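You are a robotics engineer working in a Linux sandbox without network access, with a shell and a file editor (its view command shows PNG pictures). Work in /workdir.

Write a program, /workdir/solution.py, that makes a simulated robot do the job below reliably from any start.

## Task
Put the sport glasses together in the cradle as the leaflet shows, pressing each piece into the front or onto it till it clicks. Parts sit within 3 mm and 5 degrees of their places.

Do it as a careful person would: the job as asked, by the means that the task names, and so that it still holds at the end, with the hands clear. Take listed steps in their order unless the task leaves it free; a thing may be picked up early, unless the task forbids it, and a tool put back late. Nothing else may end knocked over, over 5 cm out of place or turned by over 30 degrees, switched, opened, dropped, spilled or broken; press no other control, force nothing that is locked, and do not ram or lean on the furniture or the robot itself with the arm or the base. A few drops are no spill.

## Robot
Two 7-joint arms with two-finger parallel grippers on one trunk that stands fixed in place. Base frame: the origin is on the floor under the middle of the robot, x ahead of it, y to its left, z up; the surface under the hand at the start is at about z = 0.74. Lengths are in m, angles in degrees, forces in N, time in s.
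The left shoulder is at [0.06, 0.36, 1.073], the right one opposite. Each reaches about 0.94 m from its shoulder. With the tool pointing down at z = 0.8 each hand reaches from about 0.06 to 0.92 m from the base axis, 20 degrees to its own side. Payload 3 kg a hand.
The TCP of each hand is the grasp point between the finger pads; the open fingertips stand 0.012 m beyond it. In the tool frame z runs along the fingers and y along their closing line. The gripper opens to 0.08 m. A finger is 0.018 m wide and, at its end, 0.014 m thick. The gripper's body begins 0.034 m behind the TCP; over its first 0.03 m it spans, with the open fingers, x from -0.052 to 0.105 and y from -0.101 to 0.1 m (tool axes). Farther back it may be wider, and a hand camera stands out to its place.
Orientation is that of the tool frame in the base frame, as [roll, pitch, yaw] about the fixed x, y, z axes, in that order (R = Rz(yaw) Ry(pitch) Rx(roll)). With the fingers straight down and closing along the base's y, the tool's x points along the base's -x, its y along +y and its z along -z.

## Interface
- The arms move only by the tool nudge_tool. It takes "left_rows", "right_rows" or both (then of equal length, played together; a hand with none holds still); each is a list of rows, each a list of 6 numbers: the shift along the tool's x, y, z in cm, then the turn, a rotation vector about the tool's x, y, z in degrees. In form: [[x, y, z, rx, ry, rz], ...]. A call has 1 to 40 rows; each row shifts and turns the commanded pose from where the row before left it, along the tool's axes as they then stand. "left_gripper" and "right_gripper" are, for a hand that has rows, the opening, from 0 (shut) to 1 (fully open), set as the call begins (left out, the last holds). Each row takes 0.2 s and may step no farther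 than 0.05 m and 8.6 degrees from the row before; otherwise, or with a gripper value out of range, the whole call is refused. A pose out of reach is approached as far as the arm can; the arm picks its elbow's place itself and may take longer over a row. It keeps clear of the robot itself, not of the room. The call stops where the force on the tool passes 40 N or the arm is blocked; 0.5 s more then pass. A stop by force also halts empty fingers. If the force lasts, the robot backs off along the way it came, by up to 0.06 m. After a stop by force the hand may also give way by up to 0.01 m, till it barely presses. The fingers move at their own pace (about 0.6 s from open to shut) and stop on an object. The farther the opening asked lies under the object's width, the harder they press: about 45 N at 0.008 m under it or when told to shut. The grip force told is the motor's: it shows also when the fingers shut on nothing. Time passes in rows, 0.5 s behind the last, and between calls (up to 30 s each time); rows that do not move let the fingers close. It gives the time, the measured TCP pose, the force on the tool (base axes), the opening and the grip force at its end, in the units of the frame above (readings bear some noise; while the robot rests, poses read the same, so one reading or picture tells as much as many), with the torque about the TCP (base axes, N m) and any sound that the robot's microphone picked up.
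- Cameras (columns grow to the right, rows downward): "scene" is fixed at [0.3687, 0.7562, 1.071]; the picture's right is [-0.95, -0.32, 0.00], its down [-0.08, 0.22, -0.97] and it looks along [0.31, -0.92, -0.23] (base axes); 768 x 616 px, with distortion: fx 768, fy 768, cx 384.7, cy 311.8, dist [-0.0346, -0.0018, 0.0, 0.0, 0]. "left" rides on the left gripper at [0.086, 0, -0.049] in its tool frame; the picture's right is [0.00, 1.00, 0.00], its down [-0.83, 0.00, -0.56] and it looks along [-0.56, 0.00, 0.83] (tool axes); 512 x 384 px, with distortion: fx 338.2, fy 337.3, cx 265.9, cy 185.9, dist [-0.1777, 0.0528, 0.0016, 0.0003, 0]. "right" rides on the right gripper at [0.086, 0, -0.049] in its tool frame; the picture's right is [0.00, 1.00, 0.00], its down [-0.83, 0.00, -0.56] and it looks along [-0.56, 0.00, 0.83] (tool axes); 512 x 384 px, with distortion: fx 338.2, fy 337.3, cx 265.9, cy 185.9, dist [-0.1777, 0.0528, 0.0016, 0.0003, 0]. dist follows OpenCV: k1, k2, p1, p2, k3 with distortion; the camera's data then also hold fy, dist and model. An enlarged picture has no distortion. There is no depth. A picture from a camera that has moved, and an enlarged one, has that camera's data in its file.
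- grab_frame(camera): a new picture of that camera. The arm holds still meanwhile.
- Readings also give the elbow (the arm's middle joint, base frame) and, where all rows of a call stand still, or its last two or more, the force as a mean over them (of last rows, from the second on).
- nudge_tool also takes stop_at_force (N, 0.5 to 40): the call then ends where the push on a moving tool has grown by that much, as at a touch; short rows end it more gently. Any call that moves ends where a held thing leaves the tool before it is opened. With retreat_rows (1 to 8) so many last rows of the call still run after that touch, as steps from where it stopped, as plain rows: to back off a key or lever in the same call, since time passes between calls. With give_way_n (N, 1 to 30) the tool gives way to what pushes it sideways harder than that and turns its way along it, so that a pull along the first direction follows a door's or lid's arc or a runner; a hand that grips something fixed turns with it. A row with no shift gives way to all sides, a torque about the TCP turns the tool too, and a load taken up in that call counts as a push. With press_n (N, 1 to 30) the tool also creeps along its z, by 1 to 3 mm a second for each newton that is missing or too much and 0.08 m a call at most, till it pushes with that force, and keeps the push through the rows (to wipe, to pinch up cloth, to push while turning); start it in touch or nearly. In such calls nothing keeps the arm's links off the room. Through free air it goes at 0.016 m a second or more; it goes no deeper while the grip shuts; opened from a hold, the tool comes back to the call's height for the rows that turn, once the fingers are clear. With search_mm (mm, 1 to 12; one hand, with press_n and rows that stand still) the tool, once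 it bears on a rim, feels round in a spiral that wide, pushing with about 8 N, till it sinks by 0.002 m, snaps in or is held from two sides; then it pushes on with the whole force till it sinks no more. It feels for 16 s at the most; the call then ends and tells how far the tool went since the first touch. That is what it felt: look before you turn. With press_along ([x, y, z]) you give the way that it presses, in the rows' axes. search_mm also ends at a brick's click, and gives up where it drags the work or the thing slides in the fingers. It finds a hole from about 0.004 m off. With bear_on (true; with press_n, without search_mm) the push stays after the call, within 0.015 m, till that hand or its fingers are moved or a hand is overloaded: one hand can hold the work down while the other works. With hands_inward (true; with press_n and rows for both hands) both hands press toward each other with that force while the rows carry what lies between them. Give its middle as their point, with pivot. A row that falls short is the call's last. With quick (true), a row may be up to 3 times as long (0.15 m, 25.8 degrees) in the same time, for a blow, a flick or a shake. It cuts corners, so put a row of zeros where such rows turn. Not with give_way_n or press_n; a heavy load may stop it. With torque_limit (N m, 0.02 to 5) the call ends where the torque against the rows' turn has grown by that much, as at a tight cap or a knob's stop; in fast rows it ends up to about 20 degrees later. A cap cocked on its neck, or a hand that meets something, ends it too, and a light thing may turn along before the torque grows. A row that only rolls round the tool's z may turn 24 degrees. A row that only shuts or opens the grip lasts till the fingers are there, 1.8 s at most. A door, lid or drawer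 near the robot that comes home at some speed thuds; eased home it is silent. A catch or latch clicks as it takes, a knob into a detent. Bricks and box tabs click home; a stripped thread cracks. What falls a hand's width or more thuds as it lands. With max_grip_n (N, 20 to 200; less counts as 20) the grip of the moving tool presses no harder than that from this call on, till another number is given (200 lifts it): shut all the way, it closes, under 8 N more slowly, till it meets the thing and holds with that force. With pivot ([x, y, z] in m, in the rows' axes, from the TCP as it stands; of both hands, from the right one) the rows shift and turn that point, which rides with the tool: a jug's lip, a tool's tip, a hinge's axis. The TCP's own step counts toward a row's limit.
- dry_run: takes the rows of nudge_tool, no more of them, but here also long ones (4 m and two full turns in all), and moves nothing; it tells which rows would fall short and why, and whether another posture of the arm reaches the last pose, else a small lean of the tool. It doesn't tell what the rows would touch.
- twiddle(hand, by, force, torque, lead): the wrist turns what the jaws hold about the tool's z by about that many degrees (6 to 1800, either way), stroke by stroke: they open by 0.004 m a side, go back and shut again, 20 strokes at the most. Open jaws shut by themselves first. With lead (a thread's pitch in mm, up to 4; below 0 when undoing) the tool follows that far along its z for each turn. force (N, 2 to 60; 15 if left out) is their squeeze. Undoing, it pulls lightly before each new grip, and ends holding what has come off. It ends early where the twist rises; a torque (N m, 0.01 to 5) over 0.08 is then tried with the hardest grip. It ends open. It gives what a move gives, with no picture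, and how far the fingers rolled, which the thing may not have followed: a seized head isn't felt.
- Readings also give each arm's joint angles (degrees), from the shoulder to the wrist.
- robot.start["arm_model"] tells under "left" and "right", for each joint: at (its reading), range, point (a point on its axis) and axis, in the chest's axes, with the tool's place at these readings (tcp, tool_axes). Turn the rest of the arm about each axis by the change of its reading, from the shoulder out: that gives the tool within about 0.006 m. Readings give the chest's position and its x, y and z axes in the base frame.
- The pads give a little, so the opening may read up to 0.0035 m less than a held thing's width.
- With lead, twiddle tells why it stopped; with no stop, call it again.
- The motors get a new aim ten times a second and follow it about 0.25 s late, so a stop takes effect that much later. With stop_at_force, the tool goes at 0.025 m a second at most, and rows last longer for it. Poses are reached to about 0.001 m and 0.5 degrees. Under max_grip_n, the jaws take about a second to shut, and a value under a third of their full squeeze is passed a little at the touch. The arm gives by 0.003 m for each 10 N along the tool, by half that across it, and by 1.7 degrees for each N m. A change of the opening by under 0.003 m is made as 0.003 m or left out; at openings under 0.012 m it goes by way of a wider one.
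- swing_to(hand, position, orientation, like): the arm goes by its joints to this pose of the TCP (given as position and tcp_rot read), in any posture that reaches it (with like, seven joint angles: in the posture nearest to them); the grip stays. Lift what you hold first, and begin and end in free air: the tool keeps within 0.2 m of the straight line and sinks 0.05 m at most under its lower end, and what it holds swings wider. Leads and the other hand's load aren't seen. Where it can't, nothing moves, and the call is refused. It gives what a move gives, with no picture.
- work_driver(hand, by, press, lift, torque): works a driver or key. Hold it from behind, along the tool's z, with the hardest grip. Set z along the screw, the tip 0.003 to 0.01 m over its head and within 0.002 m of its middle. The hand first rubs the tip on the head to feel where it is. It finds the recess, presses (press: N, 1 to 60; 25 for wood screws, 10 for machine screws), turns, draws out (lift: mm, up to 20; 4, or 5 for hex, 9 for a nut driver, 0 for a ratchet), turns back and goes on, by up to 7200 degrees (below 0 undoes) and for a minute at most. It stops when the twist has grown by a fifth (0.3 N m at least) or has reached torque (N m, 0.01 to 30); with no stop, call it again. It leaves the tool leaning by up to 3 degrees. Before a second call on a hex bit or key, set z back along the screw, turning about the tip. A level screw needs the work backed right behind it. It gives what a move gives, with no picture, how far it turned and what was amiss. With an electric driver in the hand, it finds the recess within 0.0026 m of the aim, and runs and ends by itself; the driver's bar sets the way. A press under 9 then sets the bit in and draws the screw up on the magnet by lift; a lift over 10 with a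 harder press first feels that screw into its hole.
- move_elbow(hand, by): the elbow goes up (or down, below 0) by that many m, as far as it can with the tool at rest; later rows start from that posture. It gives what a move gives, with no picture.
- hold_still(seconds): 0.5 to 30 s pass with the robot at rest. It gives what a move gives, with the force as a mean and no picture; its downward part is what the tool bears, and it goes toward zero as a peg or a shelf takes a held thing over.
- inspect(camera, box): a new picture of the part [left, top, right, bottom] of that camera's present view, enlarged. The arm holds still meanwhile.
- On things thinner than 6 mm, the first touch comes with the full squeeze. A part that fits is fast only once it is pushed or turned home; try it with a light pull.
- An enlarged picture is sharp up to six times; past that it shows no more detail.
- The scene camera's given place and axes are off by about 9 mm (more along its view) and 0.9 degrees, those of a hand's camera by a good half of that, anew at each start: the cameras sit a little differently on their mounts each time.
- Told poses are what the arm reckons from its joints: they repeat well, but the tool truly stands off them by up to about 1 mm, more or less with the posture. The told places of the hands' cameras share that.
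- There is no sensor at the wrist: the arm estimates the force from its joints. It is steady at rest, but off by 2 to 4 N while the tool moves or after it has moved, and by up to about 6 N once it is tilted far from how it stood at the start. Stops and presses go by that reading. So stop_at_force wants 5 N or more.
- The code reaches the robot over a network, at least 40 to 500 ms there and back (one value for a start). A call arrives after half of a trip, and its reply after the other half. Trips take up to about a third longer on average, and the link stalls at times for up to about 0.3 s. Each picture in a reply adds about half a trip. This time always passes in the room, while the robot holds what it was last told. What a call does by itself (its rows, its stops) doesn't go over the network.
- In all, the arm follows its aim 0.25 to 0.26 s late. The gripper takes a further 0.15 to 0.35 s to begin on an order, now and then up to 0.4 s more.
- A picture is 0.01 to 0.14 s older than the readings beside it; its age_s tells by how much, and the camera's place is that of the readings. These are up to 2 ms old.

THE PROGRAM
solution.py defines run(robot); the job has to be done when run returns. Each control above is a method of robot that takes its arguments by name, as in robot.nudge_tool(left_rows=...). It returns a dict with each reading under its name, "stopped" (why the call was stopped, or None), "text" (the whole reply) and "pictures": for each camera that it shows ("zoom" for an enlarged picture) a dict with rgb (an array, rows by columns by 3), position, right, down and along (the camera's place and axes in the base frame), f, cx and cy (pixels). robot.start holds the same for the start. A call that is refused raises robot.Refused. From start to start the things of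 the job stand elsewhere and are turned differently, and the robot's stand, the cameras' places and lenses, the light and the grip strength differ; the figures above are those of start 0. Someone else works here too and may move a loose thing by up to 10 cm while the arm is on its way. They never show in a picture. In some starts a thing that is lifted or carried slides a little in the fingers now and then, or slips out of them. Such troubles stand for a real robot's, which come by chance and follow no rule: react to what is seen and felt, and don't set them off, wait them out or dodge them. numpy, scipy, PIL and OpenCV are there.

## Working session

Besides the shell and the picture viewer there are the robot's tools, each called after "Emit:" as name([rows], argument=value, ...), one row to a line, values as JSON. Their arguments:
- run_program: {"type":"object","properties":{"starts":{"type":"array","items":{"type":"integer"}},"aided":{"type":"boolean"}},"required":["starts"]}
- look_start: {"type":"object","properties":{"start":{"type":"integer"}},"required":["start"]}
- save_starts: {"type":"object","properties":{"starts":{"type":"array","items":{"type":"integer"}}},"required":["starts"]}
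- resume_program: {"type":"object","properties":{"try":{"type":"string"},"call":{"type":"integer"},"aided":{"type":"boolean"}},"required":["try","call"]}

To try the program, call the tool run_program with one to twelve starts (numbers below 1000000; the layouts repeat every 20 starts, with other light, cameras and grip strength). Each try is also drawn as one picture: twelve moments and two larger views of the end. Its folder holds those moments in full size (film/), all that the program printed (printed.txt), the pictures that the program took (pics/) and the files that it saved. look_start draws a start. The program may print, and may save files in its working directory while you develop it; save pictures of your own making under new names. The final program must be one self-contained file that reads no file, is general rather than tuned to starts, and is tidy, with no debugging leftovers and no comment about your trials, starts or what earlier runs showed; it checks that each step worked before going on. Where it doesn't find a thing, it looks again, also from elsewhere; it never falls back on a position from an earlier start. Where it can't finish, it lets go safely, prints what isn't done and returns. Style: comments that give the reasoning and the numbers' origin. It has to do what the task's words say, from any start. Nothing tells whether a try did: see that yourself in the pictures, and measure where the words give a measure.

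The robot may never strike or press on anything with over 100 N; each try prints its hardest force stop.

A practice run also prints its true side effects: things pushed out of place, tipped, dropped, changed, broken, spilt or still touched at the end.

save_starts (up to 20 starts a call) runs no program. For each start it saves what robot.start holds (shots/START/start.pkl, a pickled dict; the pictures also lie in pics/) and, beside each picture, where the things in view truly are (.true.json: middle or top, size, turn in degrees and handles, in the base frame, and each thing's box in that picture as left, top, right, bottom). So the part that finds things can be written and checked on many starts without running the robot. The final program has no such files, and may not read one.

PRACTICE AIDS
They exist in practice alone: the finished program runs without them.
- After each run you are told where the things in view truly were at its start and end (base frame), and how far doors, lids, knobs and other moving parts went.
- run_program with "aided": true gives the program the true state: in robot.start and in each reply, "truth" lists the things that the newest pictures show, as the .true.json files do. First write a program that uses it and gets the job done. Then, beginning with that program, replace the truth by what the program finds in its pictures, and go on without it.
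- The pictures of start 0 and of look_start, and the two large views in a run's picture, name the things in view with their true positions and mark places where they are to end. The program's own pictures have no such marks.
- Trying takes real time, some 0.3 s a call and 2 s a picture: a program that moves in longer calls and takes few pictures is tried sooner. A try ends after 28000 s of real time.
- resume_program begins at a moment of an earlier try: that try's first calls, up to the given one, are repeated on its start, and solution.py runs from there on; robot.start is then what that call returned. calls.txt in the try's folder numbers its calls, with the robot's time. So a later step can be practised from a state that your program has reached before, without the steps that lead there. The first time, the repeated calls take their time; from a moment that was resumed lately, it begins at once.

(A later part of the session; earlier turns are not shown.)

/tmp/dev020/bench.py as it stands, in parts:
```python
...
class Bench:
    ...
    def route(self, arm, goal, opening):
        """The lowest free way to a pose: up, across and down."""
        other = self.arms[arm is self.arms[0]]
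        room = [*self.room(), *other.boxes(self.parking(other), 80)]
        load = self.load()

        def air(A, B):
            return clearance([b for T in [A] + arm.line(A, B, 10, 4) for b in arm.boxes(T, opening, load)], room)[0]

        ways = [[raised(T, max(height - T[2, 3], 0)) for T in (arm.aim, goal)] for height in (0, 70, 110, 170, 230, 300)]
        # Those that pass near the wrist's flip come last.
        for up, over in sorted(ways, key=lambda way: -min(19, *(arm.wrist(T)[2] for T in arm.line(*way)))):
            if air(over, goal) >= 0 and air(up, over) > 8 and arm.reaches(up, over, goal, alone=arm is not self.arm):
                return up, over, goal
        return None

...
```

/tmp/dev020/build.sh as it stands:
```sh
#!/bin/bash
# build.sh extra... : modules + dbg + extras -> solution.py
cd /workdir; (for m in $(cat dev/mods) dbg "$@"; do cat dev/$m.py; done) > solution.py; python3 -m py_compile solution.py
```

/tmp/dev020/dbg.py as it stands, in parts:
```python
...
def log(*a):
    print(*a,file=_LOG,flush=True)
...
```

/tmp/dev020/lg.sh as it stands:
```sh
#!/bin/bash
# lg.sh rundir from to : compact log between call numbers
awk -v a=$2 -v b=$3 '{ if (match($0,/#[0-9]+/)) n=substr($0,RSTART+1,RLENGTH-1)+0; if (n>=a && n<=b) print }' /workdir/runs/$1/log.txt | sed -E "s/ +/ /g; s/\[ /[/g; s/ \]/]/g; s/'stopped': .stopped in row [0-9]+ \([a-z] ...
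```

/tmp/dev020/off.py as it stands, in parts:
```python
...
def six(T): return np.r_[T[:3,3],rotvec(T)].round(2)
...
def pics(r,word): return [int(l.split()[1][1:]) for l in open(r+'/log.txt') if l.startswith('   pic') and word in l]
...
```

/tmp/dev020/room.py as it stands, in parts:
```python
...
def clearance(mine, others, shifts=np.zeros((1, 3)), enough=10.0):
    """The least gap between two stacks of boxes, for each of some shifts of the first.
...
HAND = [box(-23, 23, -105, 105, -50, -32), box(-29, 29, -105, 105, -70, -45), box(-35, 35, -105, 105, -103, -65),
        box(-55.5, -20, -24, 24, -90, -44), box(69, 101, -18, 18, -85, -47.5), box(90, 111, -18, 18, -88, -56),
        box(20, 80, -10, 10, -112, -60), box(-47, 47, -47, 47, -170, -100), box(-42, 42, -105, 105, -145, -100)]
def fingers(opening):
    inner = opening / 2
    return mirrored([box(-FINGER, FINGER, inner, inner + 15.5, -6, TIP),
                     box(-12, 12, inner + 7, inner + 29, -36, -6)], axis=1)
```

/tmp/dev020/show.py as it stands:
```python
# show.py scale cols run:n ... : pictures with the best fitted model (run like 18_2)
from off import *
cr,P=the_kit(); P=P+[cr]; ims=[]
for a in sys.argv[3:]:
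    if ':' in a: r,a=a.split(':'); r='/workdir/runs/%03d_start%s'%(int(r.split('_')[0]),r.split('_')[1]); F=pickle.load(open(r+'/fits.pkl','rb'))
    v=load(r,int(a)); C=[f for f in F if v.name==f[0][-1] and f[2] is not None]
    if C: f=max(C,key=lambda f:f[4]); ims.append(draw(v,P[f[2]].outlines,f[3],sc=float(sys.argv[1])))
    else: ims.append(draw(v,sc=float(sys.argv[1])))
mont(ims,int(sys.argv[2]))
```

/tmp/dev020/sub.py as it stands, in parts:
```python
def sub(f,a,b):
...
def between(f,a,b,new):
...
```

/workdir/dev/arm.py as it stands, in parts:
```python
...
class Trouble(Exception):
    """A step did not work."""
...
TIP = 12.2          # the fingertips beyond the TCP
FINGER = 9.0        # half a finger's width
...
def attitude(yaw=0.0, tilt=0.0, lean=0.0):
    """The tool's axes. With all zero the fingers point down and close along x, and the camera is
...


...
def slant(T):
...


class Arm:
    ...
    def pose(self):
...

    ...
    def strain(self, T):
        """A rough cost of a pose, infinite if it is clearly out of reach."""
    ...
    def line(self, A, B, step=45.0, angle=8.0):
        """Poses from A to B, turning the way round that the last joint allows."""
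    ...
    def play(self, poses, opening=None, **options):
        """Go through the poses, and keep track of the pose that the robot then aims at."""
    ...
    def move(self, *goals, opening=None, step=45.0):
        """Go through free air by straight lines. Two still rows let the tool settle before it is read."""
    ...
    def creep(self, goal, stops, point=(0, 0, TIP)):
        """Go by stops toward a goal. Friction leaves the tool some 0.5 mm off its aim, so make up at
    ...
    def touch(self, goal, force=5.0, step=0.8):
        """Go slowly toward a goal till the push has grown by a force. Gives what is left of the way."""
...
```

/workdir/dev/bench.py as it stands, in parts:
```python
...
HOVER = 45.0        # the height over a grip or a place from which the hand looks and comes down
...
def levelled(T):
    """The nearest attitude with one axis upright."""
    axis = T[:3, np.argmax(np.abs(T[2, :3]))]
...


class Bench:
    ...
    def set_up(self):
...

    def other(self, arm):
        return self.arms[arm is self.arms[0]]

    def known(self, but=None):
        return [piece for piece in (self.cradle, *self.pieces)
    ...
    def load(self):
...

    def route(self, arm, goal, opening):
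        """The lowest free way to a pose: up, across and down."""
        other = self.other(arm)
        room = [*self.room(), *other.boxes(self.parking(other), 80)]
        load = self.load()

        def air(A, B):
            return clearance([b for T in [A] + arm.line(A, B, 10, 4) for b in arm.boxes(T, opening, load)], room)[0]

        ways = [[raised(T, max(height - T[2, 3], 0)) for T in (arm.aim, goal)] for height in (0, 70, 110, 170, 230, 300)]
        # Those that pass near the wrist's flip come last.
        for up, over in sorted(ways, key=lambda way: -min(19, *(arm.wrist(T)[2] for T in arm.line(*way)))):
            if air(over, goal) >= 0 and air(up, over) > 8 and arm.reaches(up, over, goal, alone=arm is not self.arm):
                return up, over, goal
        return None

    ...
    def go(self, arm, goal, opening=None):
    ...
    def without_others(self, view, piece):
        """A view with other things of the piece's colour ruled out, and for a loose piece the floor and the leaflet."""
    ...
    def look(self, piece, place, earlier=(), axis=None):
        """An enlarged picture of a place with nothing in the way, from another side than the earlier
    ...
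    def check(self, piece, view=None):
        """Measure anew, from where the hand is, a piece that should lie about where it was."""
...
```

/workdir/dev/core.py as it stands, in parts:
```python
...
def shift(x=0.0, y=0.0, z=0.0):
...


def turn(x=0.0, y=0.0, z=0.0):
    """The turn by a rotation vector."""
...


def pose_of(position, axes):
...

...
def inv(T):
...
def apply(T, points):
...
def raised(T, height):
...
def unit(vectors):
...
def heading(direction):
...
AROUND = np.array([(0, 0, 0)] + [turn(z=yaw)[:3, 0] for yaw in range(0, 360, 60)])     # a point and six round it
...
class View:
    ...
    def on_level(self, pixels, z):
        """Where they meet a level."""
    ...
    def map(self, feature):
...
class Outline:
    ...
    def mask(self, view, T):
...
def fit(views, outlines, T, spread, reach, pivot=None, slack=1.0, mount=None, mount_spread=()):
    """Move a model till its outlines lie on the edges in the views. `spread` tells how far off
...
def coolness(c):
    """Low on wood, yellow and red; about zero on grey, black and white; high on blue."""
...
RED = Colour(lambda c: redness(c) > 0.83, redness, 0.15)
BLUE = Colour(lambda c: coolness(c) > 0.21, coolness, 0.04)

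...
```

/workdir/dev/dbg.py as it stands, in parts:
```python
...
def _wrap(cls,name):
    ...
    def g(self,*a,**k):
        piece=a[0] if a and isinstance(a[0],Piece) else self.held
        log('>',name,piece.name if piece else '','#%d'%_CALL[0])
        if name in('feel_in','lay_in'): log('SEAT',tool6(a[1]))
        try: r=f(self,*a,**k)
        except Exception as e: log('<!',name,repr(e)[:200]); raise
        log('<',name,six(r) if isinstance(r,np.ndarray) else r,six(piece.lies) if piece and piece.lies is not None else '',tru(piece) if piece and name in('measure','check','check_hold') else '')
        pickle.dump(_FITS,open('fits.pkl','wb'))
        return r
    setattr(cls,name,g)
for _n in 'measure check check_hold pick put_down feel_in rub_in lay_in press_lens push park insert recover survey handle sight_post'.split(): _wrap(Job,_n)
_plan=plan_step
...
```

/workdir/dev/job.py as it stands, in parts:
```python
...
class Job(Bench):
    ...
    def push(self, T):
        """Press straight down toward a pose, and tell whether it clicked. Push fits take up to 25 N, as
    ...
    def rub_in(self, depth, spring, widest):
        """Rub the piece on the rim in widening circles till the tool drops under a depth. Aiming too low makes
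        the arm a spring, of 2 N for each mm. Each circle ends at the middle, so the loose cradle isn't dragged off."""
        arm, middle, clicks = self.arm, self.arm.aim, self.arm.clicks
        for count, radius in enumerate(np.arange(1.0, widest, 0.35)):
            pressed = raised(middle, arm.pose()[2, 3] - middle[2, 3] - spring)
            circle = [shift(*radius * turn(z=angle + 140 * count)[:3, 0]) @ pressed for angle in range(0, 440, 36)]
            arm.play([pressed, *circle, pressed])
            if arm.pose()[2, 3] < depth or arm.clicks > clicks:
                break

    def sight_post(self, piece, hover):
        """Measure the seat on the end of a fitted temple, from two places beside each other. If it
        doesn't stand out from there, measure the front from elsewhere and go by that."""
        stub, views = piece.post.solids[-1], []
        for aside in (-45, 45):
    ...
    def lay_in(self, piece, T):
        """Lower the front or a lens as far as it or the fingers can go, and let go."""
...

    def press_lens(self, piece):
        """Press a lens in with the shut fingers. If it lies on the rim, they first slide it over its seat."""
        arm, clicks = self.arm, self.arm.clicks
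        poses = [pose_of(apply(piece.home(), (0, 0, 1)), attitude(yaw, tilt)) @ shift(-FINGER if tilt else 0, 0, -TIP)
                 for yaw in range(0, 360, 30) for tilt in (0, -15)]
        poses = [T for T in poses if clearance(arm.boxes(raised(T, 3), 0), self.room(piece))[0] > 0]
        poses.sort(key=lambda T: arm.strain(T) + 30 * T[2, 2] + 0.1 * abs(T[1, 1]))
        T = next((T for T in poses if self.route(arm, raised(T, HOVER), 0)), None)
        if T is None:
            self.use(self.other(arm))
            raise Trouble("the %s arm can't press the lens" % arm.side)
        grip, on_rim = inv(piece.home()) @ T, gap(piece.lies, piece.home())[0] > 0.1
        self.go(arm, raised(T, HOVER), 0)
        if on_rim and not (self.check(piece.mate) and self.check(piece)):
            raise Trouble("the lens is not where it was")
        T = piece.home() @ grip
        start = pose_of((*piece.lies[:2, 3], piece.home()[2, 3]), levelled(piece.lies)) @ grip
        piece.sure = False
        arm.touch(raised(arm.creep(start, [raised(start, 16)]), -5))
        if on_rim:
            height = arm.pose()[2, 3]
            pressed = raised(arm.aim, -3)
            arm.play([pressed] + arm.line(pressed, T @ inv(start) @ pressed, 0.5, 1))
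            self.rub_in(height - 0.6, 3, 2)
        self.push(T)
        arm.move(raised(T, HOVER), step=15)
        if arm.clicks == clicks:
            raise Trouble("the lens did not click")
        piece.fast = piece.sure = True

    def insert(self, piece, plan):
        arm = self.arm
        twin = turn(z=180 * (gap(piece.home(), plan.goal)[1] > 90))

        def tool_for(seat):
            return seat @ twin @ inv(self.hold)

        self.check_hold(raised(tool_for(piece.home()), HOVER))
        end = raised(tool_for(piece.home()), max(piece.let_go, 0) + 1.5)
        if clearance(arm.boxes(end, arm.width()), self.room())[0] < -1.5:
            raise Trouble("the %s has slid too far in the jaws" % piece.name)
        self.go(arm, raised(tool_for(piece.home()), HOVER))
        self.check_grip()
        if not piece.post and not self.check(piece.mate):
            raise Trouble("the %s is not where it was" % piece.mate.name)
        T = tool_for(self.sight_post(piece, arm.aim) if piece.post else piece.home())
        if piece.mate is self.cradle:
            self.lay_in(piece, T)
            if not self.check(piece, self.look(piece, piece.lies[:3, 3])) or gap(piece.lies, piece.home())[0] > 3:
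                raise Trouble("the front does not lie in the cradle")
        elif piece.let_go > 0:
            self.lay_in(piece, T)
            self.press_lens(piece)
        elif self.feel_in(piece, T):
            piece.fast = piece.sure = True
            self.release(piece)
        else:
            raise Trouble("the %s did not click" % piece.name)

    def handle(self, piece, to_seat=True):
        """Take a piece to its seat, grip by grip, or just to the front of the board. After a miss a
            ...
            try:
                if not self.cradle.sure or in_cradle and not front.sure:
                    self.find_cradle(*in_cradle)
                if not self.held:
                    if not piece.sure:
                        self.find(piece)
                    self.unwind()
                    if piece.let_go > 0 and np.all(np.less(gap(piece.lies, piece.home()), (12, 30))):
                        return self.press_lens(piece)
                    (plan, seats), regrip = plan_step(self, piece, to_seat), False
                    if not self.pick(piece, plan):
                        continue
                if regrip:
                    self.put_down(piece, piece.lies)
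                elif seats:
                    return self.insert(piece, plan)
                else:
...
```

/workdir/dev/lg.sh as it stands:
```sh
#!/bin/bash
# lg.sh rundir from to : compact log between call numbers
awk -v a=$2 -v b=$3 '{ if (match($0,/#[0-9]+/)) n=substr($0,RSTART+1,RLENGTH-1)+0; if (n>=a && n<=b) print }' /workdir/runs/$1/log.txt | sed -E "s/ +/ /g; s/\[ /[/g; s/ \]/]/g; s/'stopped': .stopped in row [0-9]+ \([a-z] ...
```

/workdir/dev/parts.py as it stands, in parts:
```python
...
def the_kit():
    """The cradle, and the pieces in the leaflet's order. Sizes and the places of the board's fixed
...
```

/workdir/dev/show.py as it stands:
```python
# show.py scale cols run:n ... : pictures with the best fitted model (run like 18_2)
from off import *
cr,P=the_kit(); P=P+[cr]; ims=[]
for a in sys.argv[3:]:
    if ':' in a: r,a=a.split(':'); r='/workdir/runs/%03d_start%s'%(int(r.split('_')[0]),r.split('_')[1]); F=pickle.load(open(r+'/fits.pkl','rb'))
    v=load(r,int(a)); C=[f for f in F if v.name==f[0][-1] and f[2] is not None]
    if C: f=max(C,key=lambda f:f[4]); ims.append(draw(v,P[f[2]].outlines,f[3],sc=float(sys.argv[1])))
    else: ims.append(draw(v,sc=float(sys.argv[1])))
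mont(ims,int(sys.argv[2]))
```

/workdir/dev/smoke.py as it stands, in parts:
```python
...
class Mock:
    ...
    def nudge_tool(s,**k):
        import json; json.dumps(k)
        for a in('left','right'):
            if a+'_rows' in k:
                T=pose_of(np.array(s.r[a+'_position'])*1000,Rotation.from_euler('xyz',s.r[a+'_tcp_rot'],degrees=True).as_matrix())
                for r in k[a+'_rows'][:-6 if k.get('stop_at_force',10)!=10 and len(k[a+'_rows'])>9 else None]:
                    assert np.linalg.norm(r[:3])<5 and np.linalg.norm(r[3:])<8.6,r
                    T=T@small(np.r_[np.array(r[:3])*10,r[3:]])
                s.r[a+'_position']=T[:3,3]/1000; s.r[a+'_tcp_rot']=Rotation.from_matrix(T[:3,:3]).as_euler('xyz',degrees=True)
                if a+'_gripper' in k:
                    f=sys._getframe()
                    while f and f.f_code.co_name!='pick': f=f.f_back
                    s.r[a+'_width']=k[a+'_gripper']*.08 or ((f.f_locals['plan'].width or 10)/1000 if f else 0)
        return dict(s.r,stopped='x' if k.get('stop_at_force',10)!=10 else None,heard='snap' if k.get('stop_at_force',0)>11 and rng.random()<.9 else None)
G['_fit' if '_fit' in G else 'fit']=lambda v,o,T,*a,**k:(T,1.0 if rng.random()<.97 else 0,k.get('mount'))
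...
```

```bash
cd /workdir; for s in 3 1 10 9; do echo == $s; awk '/> press_lens/{f=1} f{print}' runs/023_start$s/log.txt | sed -E "s/ +/ /g; s/\[ /[/g; s/ \]/]/g" | grep -E "^< (measure|check)|^<! press|^< press|> measure" | grep -v "14\. " | cut -c1-130 | head -44; done
```

```text
== 3
<! press_lens Trouble('the lens did not click')
> measure lens #127
< measure True [-36.41 3.58 18.02 10.61 -0.06 1.54] TRUE-est [0.5 0.6 0.2] tilt 8 yaw 2
< check True [-36.26 4.72 18.02 10.61 0.01 2.26] TRUE-est [0.4 -0.5 0.2] tilt 8 yaw 2
<! press_lens Trouble('the lens did not click')
> measure lens #156
< measure True [-36.65 4.92 18.75 6.49 -0.28 0.57] TRUE-est [0.8 -1.7 -0.6] tilt 8 yaw 1
< check True [-36.04 4.11 18.75 6.49 -0.3 0.29] TRUE-est [0.2 -0.9 -0.6] tilt 8 yaw 1
<! press_lens Trouble('the lens did not click')
> measure lens #185
< measure True [-35.64 4.08 17.97 6.21 -0.62 0.94] TRUE-est [0.1 -0.1 -0.1] tilt 7 yaw 1
< check True [-35.62 4.24 17.97 6.2 -0.69 -0.34] TRUE-est [0.1 -0.2 -0.1] tilt 7 yaw 1
<! press_lens Trouble('the lens did not click')
> measure lens #219
< measure True [-36.44 5.9 17.65 5.82 -0.44 1.04] TRUE-est [-0.2 0. 0.2] tilt 8 yaw 1
< check True [-37.04 6.94 17.65 5.82 -0.47 0.45] TRUE-est [0.4 -1. 0.2] tilt 8 yaw 1
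<! press_lens Trouble('the lens did not click')
> measure lens #248
< measure True [-36.42 6.07 17.92 5.61 -0.17 -0.26] TRUE-est [-0.2 -1.1 -0.1] tilt 7 yaw 1
< check True [-36.79 5.96 17.92 5.61 -0.17 -0.3] TRUE-est [0.2 -1. -0.1] tilt 7 yaw 1
<! press_lens Trouble('the lens did not click')
> measure lens #277
< measure True [-36.9 6.1 17.36 5.92 -0.42 0.16] TRUE-est [-0.8 -0.2 0.5] tilt 8 yaw 1
< check True [-37.81 7.31 17.36 5.92 -0.44 -0.21] TRUE-est [0.2 -1.4 0.5] tilt 8 yaw 1
<! press_lens Trouble('the lens did not click')
> measure lens #306
< measure True [-37.05 7.1 17.77 5.56 -0.23 0.05] TRUE-est [-0.7 -0.2 0.1] tilt 8 yaw 1
< check True [-37.58 7.36 17.77 5.56 -0.24 -0.1] TRUE-est [-0.1 -0.5 0.1] tilt 8 yaw 1
<! press_lens Trouble('the lens did not click')
> measure lens #335
< measure True [-37.93 6.04 18.17 5.75 -0.23 -0.15] TRUE-est [1. -0.9 0.] tilt 7 yaw -0
< check True [-37.93 5.94 18.17 5.75 -0.25 -0.61] TRUE-est [1. -0.8 0.] tilt 7 yaw -0
<! press_lens Trouble('the lens did not click')
> measure lens #374
< measure True [-37.69 7.08 18.28 6.3 -0.75 0.31] TRUE-est [-0. -0.2 -0.4] tilt 8 yaw -0
< check True [-37.67 7.09 18.28 6.29 -0.83 -1.22] TRUE-est [-0. -0.2 -0.4] tilt 8 yaw -0
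<! press_lens Trouble('the lens did not click')
> measure lens #405
< measure False [-37.67 7.09 18.28 6.29 -0.83 -1.22] TRUE-est [1. -0.2 -0.4] tilt 8 yaw -0
> measure lens #425
< measure False [-37.67 7.09 18.28 6.29 -0.83 -1.22] TRUE-est [1. -0.2 -0.4] tilt 8 yaw -0
> measure lens #445
< measure False [-37.67 7.09 18.28 6.29 -0.83 -1.22] TRUE-est [1.7 -0.9 -0.1] tilt 8 yaw -0
> measure lens #472
== 1
<! press_lens Trouble('the lens did not click')
> measure lens #127
< measure True [-30.76 2.13 20.26 2.45 -14.96 2.92] TRUE-est [0.3 1. 1.1] tilt 14 yaw 3
< check True [-30.68 2.62 20.26 2.27 -14.99 1.57] TRUE-est [0.2 0.6 1.1] tilt 14 yaw 3
<! press_lens Trouble('the lens did not click')
> measure lens #156
< measure True [-34.59 3.61 20.76 -1.5 -14.67 1.64] TRUE-est [1.1 0.5 0.6] tilt 13 yaw 3
< check True [-33.73 3.28 20.76 -1.47 -14.67 1.86] TRUE-est [0.2 0.8 0.6] tilt 13 yaw 3
<! press_lens Trouble('the lens did not click')
> measure lens #185
< measure True [-34.71 4.55 20.89 -1.85 -14.11 3.37] TRUE-est [1.2 0.5 0.4] tilt 13 yaw 4
< check True [-33.99 3.7 20.89 -1.86 -14.11 3.31] TRUE-est [0.4 1.4 0.4] tilt 13 yaw 4
< press_lens None [-33.99 3.7 20.89 -1.86 -14.11 3.31] 
< check True [-143.07 -14.74 15. 0. 0. 0.12] TRUE-est [1. -0.2 0.3] tilt 0 yaw -0
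< check_hold None [-143.07 -14.74 15. 0. 0. 0.12] TRUE-est [1.2 0.1 0.2] tilt 0 yaw -2
<! press_lens Trouble('the lens did not click')
> measure lens #255
< measure False [36.33 2.59 16.6 0. 0. -1.97] TRUE-est [-3.9 1.3 4.7] tilt 13 yaw -7
> measure lens #279
< measure False [36.33 2.59 16.6 0. 0. -1.97] TRUE-est [-3.9 1.3 4.7] tilt 13 yaw -7
> measure lens #299
< measure False [36.33 2.59 16.6 0. 0. -1.97] TRUE-est [-3.9 1.3 4.7] tilt 13 yaw -7
> measure lens #322
< measure True [33.13 3.6 19.84 -1.04 12.74 -7.24] TRUE-est [-0.2 -0.2 0.7] tilt 13 yaw -7
< check True [33.12 3.53 19.84 -1.06 12.74 -7.06] TRUE-est [-0.2 -0.1 0.7] tilt 13 yaw -7
< press_lens None [33.12 3.53 19.84 -1.06 12.74 -7.06] 
== 10
< press_lens None [-35.47 0.3 16.6 0. 0. 0.54] 
< check True [-141.71 -15.64 15. 0. 0. 0.21] TRUE-est [-0.8 -0.5 -0.3] tilt 0 yaw -0
< check_hold None [-141.71 -15.64 15. 0. 0. 0.21] TRUE-est [0.6 0.1 -0.1] tilt 1 yaw -0
<! press_lens Trouble('the lens did not click')
> measure lens #170
< measure True [35.9 4.79 18.25 5.09 0.59 -1.15] TRUE-est [0.5 1.1 -0.4] tilt 8 yaw -2
< check True [36.82 5.14 18.25 5.09 0.54 -2.21] TRUE-est [-0.4 0.8 -0.4] tilt 8 yaw -2
<! press_lens Trouble('the lens did not click')
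> measure lens #199
< measure False [36.82 5.14 18.25 5.09 0.54 -2.21] TRUE-est [-0.3 -0.2 -0.4] tilt 8 yaw -3
> measure lens #224
< measure False [36.82 5.14 18.25 5.09 0.54 -2.21] TRUE-est [-0.3 -0.2 -0.4] tilt 8 yaw -3
> measure lens #244
< measure False [36.82 5.14 18.25 5.09 0.54 -2.21] TRUE-est [-0.3 -0.5 -0.1] tilt 8 yaw -3
> measure lens #262
< measure False [36.82 5.14 18.25 5.09 0.54 -2.21] TRUE-est [-0.3 -0.2 -0.4] tilt 8 yaw -3
> measure lens #280
< measure False [36.82 5.14 18.25 5.09 0.54 -2.21] TRUE-est [-0.3 -0.2 -0.4] tilt 8 yaw -3
> measure lens #301
< measure False [36.82 5.14 18.25 5.09 0.54 -2.21] TRUE-est [-0.3 -0.2 -0.4] tilt 8 yaw -3
== 9
<! press_lens Trouble('the lens did not click')
> measure lens #129
< measure False [-36.03 0.86 16.6 0. 0. -0.26] TRUE-est [2.2 -1.1 6.] tilt 13 yaw 15
> measure lens #149
< measure False [-36.03 0.86 16.6 0. 0. -0.26] TRUE-est [2.2 -1.1 6.] tilt 13 yaw 15
> measure lens #169
< measure False [-36.03 0.86 16.6 0. 0. -0.26] TRUE-est [2.3 -1.8 5.2] tilt 13 yaw 15
> measure lens #191
< measure False [-36.03 0.86 16.6 0. 0. -0.26] TRUE-est [2.2 -1.1 6.] tilt 13 yaw 15
> measure lens #205
< measure False [-36.03 0.86 16.6 0. 0. -0.26] TRUE-est [2.2 -1.1 6.] tilt 13 yaw 15
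> measure lens #219
< measure False [-36.03 0.86 16.6 0. 0. -0.26] TRUE-est [2.2 -1.1 6.] tilt 13 yaw 15
```

```bash
cd /workdir; dev/lg.sh 023_start9 129 146 | grep pic; dev/lg.sh 023_start10 199 220 | grep pic; python3 - <<'EOF'
import pickle
for r in ('9','10','1'):
    F=pickle.load(open('/workdir/runs/023_start%s/fits.pkl'%r,'rb')); D={}
    for f in F:
        if f[1]=='measure': D.setdefault(tuple(f[0]),[]).append(f[4])
    print(r,[(k[-1],round(max(v[:8]),2),round(max(v[8:]),2)) for k,v in D.items()])
EOF
```

```text
 pic p0133 right look
 pic p0137 right look
 pic p0142 right survey
 pic p0143 right survey
 pic p0144 right survey
 pic p0147 right survey
 pic p0148 right survey
 pic p0149 right survey
 pic p0203 right look
 pic p0207 right look
 pic p0212 right look
 pic p0217 right survey
 pic p0218 right survey
 pic p0219 right survey
9 []
10 [('p0182', np.float64(0.72), np.float64(0.81))]
1 [('p0139', np.float64(0.43), np.float64(0.75)), ('p0168', np.float64(0.38), np.float64(0.77)), ('p0197', np.float64(0.41), np.float64(0.85)), ('p0291', np.float64(0.17), np.float64(0.29)), ('p0311', np.float64(0.14), np.float64(0.26)), ('p0334', np.float64(0.44), np.float64(0.8))]
```

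```bash
cd /workdir/dev; python3 show.py 0.6 4 23_9:133 137 23_10:203 207 212 23_1:283 287 291 2>&1 | tail -3
```

```text
(no output)
```

View /workdir/v/m.png

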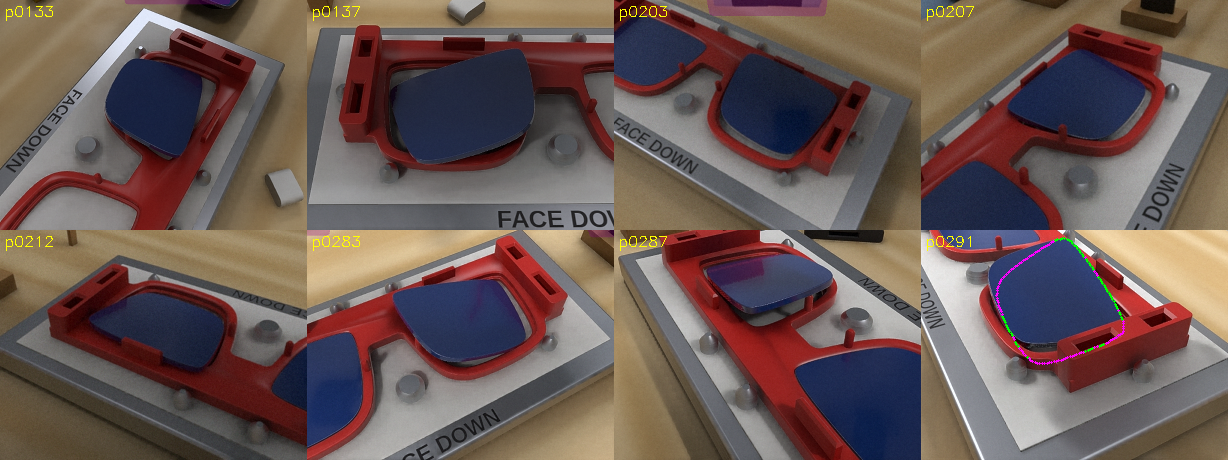

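```bash
cd /workdir/dev; cat > /tmp/l1.py <<'EOF'
import sys; sys.path.insert(0,'/workdir/dev')
from off import *
import re,time
cr,P=the_kit()
for s in (9,10,1,3,6):
    r='/workdir/runs/023_start%d'%s; ns=pics(r,'look')[1:]
    groups=[]; 
    for n in ns:
        if groups and n-groups[-1][-1]<9 and len(groups[-1])<3: groups[-1].append(n)
        else: groups.append([n])
    for g in [g for g in groups if len(g)>1][:4]:
        V=[load(r,n) for n in g]; d=V[-1].d
        c=V[-1].on_level(np.array([256,192.]),17); p=P[1] if c[0]<0 else P[2]
        tr=[(apply(inv(d['kit']),np.array(t['centre'])*1000),t) for t in d['truth'] if 'lens' in t['name']]; tp,t=min(tr,key=lambda x:np.linalg.norm(x[0]-c))
        home=shift(0,3,14)@p.seat; t0=time.time()
        found=[fit(V,p.outlines,shift(*4*w)@raised(home,3)@turn(z=y),(3,3,2,8,8,8),5) for w in AROUND for y in(-12,0,12)]
        T,sh,_=max(found,key=lambda f:f[1])
        cool=[np.percentile(v.map(coolness)[p.outlines[0].mask(v,T)>0],(20,50)).round(2).tolist() for v in V]
        print(s,g,'%.2f'%sh,sum(f[1]>sh-.05 for f in found),six(T).round(1),'err',(tp-T[:3,3]).round(1),t['tilt'],round(t['yaw']-heading(d['kit'][:3,0])),cool,'%.0fs'%(time.time()-t0))
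EOF
OMP_NUM_THREADS=1 python3 /tmp/l1.py
```

```text
9 [133, 137] 0.85 6 [-33.4  -1.2  20.4  -6.6 -10.6  13.3] err [-0.6  0.9  2.2] 13 15 [[0.27, 0.28], [0.15, 0.18]] 1s
9 [153, 157] 0.76 7 [-33.8  -0.8  21.2  -7.2 -10.8  12.5] err [-0.2  0.6  1.4] 13 15 [[0.19, 0.2], [0.18, 0.2]] 1s
9 [173, 177, 181] 0.76 3 [-33.2  -1.3  21.4  -6.2  -9.5  14. ] err [-0.6  0.4  0.4] 13 15 [[0.23, 0.24], [0.29, 0.32], [0.05, 0.13]] 1s
10 [174, 178, 182] 0.81 4 [35.8  4.8 18.5  5.3  0.5 -1.4] err [ 0.7  1.1 -0.7] 8 -2 [[0.27, 0.31], [0.24, 0.26], [0.2, 0.23]] 1s
10 [203, 207, 212] 0.83 6 [35.8  4.2 18.2  8.3  0.7 -2.5] err [ 0.7  0.8 -0.4] 8 -3 [[0.19, 0.24], [0.23, 0.25], [0.17, 0.19]] 1s
10 [228, 232] 0.82 6 [36.7  5.1 17.3  7.1  0.4 -3.2] err [-0.1 -0.1  0.5] 8 -3 [[0.16, 0.2], [0.06, 0.11]] 1s
10 [248, 252] 0.81 7 [37.   4.6 17.7  7.1  0.1 -3.3] err [-0.4  0.   0.4] 8 -3 [[0.11, 0.27], [0.12, 0.16]] 1s
1 [131, 135, 139] 0.68 4 [-31.5   3.   20.4   2.6 -10.8   3.6] err [1.  0.2 0.9] 14 3 [[0.15, 0.29], [0.16, 0.21], [0.26, 0.3]] 1s
1 [160, 164, 168] 0.72 3 [-32.5   3.4  19.3   1.  -10.2   3.1] err [-1.   0.7  2.1] 13 3 [[0.25, 0.27], [0.3, 0.32], [0.08, 0.16]] 1s
1 [189, 193, 197] 0.83 1 [-33.7   4.5  20.   -0.4 -12.2   3.5] err [0.1 0.5 1.3] 13 4 [[0.25, 0.27], [0.3, 0.32], [0.15, 0.17]] 1s
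1 [259, 263, 267] 0.63 1 [32.2  3.1 18.7  1.6  9.3 -4.9] err [0.3 0.8 2.6] 13 -7 [[0.25, 0.27], [0.18, 0.24], [0.06, 0.15]] 1s
3 [131, 135, 139] 0.82 3 [-36.4   6.1  18.7   7.1   0.1   1.1] err [ 0.5 -1.9 -0.5] 8 2 [[0.28, 0.32], [0.26, 0.27], [0.12, 0.24]] 1s
3 [160, 164, 168] 0.83 6 [-36.6   4.8  18.9   6.5  -0.3   0.6] err [ 0.7 -1.6 -0.7] 8 1 [[0.3, 0.33], [0.12, 0.24], [0.25, 0.27]] 1s
3 [189, 193, 199] 0.84 7 [-35.4   4.1  18.4   6.2  -0.6   1. ] err [-0.2 -0.1 -0.5] 7 1 [[0.3, 0.33], [0.15, 0.26], [0.24, 0.27]] 1s
3 [223, 227, 231] 0.87 2 [-36.5   5.6  18.2   5.8  -0.6   1.3] err [-0.2  0.3 -0.4] 8 1 [[0.26, 0.29], [0.04, 0.18], [0.28, 0.31]] 1s
6 [131, 135, 139] 0.87 15 [-36.4  -2.2  19.2   1.2  -0.   12.9] err [0.  1.3 0.7] 0 14 [[0.31, 0.37], [0.25, 0.26], [0.23, 0.25]] 1s
6 [160, 164, 168] 0.85 9 [-36.5   4.7  19.    2.3  -0.5   5.2] err [ 0.   0.5 -0. ] 3 5 [[0.26, 0.3], [0.31, 0.33], [0.22, 0.24]] 1s
6 [230, 234, 238] 0.87 21 [37.7  1.7 17.8  0.3 -1.   0.8] err [-0.1  0.5  0.3] 0 2 [[0.31, 0.33], [0.25, 0.28], [0.22, 0.23]] 1s
```

```bash
cd /workdir/dev; cat > /tmp/ed2.py <<'EOF'
import sys; sys.path.insert(0,'/workdir/dev')
from sub import *
sub('core.py','coolness(c) > 0.21','coolness(c) > 0.12')
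between('job.py','    def press_lens','    def insert','''    def hover_shut(self, options):
        """Go with shut fingers over the best of some poses, each with a cost, and give that pose."""
        ranked = [(cost + arm.strain(T) + 5 * (arm is not self.arm), arm, T) for cost, T in options for arm in self.arms]
        for cost, arm, T in sorted(ranked, key=lambda option: option[0])[:40]:
            if cost < np.inf and self.route(arm, raised(T, HOVER), 0):
                self.go(arm, raised(T, HOVER), 0)
                return T
        raise Trouble("the lens is out of reach")

    def press_lens(self, piece):
        """Press on the middle of a lens, and tell whether it clicked."""
        poses = [pose_of(apply(piece.home(), (0, 0, 1)), attitude(yaw, tilt)) @ shift(-FINGER if tilt else 0, 0, -TIP)
                 for yaw in range(0, 360, 30) for tilt in (0, -15)]
        hand, room = np.array([*fingers(0), *HAND]), self.room(piece)
        T = self.hover_shut([(slant(T) / 15, T) for T in poses if clearance(raised(T, 3) @ hand, room)[0] > 0])
        piece.sure = False
        # A lens that waits in its seat is 2 to 3 mm too high; one that is higher lies on something.
        clicked = self.arm.touch(raised(self.arm.creep(T, [raised(T, 16)]), -5)) - 5 < 4.5 and self.push(T)
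        self.arm.move(raised(T, HOVER), step=15)
        return clicked

    def sight_lens(self, piece):
        """Measure how a lens lies about its seat. It mirrors, so go by its outline alone."""
        views = []
        for _ in range(3):
            views.append(self.without_others(self.look(piece, piece.home()[:3, 3], views), piece))
        near = [shift(*4 * way) @ raised(piece.home(), 3) @ turn(z=yaw) for way in AROUND for yaw in (-12, 0, 12)]
        T, share, _ = max((fit(views, piece.outlines, T, (3, 3, 3, 15, 15, 8), 5) for T in near), key=lambda f: f[1])
        if share < 0.5:
            raise Trouble("the lens is not at its seat")
        piece.lies = T

    def slide_lens(self, piece):
        """Slide a lens that lies askew over its seat. The flat fingertips bear on its highest part,
        which lifts the other end if that has sunk into the opening."""
        def flat():
            return pose_of((*piece.lies[:2, 3], piece.home()[2, 3]), levelled(piece.lies))

        edge, lies, room, options = apply(piece.lies, piece.corners), flat(), self.room(piece), []
        for x, y, yaw in itertools.product(range(-21, 22, 3), range(-15, 16, 3), range(0, 360, 45)):
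            on = pose_of((x, y, 4 + TIP), attitude(yaw))
            under = (np.abs(apply(inv(lies @ on), edge)[:, :2]) < (FINGER - 1, 12)).all(1)
            if under.any() and all(clearance(T @ on @ np.array(fingers(0)), room)[0] > -0.5 for T in (lies, piece.home())):
                options.append((0.05 * math.hypot(x, y) - 4 * edge[under, 2].max(), lies @ on))
        T = self.hover_shut(options)
        arm = self.arm
        if not (self.check(piece.mate) and self.check(piece)):
            raise Trouble("the lens is not where it was")
        arm.touch(raised(arm.creep(T, [raised(T, 14)]), -6))
        arm.play([raised(arm.aim, -3)] * 3)
        height, pressed = arm.pose()[2, 3], raised(arm.aim, arm.pose()[2, 3] - arm.aim[2, 3] - 3)
        # The front has 1 mm of play in the cradle, and is dragged along by that much.
        goal = shift(*unit((piece.home() - flat())[:3, 3])) @ piece.home() @ inv(flat()) @ pressed
        arm.play([pressed] + arm.line(pressed, goal, 0.5, 1))
        self.rub_in(height - 0.6, 3, 2)
        arm.move(raised(arm.aim, HOVER), step=15)

    def seat_lens(self, piece):
        for _ in range(5):
            if self.press_lens(piece):
                piece.fast = piece.sure = True
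                return
            self.sight_lens(piece)
            clicks = sum(arm.clicks for arm in self.arms)
            self.slide_lens(piece)
            if sum(arm.clicks for arm in self.arms) > clicks:
                piece.fast = piece.sure = True
                return
        raise Trouble("the lens did not click")

''')
between('job.py','    def seat_lens','    def insert','''    def seat_lens(self, piece):
        """Press a loose lens in; while it doesn't click, set it right and press again."""
        clicks = sum(arm.clicks for arm in self.arms)
        for step in (self.press_lens, *(self.sight_lens, self.slide_lens, self.press_lens) * 3):
            step(piece)
            if sum(arm.clicks for arm in self.arms) > clicks:
                piece.fast = piece.sure = True
                return
        raise Trouble("the lens did not click")

''')
sub('job.py','''        """Press on the middle of a lens, and tell whether it clicked."""''','''        """Press on the middle of a lens with the shut fingers."""''')
sub('job.py','''        clicked = self.arm.touch(raised(self.arm.creep(T, [raised(T, 16)]), -5)) - 5 < 4.5 and self.push(T)
        self.arm.move(raised(T, HOVER), step=15)
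        return clicked
''','''        if self.arm.touch(raised(self.arm.creep(T, [raised(T, 16)]), -5)) - 5 < 4.5:
            self.push(T)
        self.arm.move(raised(T, HOVER), step=15)
''')
sub('job.py','''            self.lay_in(piece, T)
            self.press_lens(piece)''','''            self.lay_in(piece, T)
            self.seat_lens(piece)''')
sub('job.py','return self.press_lens(piece)','return self.seat_lens(piece)')
sub('job.py','''            pressed = raised(middle, arm.pose()[2, 3] - middle[2, 3] - spring)
            circle = [shift(*radius * turn(z=angle + 140 * count)[:3, 0]) @ pressed for angle in range(0, 440, 36)]
            arm.play([pressed, *circle, pressed])
            if arm.pose()[2, 3] < depth or arm.clicks > clicks:
                break
''','''            if arm.pose()[2, 3] < depth or arm.clicks > clicks:
                break
            pressed = raised(middle, arm.pose()[2, 3] - middle[2, 3] - spring)
            circle = [shift(*radius * turn(z=angle + 140 * count)[:3, 0]) @ pressed for angle in range(0, 440, 36)]
            if arm.play([pressed, *circle, pressed])["stopped"]:
                break
''')
sub('bench.py','''    def other(self, arm):
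        return self.arms[arm is self.arms[0]]

''','')
sub('bench.py','other = self.other(arm)','other = self.arms[arm is self.arms[0]]')
sub('dbg.py','press_lens push','press_lens sight_lens slide_lens push')
sub('dbg.py',"name in('measure','check','check_hold')","name in('measure','check','check_hold','sight_lens')")
EOF
python3 /tmp/ed2.py; cat > t_lens.py <<'EOF'

_li=Job.lay_in; _rng=np.random.default_rng(); _once=set()
def _li2(self,piece,T):
    if piece.name=='lens' and piece.no not in _once:
        _once.add(piece.no); a=_rng.uniform(-0.5,2.4); o=_rng.uniform(3.3,4.6)*np.array([np.cos(a)*(3-2*piece.no),np.sin(a),0]); y=_rng.uniform(-6,6); log('OFFSET',o,y); print('OFFSET',o,round(y))
        c=piece.home()[:3,3]; T=shift(*c+o)@turn(z=y)@shift(*-c)@T
    return _li(self,piece,T)
Job.lay_in=_li2
def _asm(self):
    self.set_up()
    for p in self.pieces[:3]: self.handle(p)
Job.assemble=_asm
EOF
./build.sh; cd /workdir; sed -i 's/rng.random()<.9 else None/rng.random()<float(os.environ.get("P",.9)) else None/' dev/smoke.py;  P=.25 OMP_NUM_THREADS=1 python3 dev/smoke.py 2 2>&1 | tail; grep -c "> slide_lens" /tmp/smoke/log.txt; dev/build.sh t_lens; dev/lg.sh 023_start0 1 300 260 | grep "40 N"
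```

```text
Trying again: the brow pad did not click
Trying again: the brow pad did not click
Trying again: the brow pad did not click
Trying again: the brow pad did not click
Trying again: the brow pad did not click
Trying again: the brow pad did not click
Trying again: the brow pad did not click
Trying again: the brow pad did not click
Giving up: the brow pad could not be fitted. Not fitted: brow pad, side shield, side shield, temple, temple, ear grip, ear grip.
calls 1026 real 46 llnnb-------
3
 #164 l touch 27 to [36.05 -0.36 11.8 -29.99 0.03 -0.07] err [-0.2 3.1 20.9] F [-1.6 0.4 1.1] w 0.0 21.1 f27.0 {'stopped': 'stopped in row 8 (left hand): the force on the tool passed its limit at 40 N (the readings are from after the '}
 #166 l touch 30 to [36.05 -0.36 8.8 -29.99 0.03 -0.07] err [0.5 3.4 24.1] F [-2 0.5 3.2] w 0.0 0.0 f33.0 {'stopped': 'stopped in row 8 (left hand): the force on the tool passed its limit at 40 N (the readings are from after the '}
```

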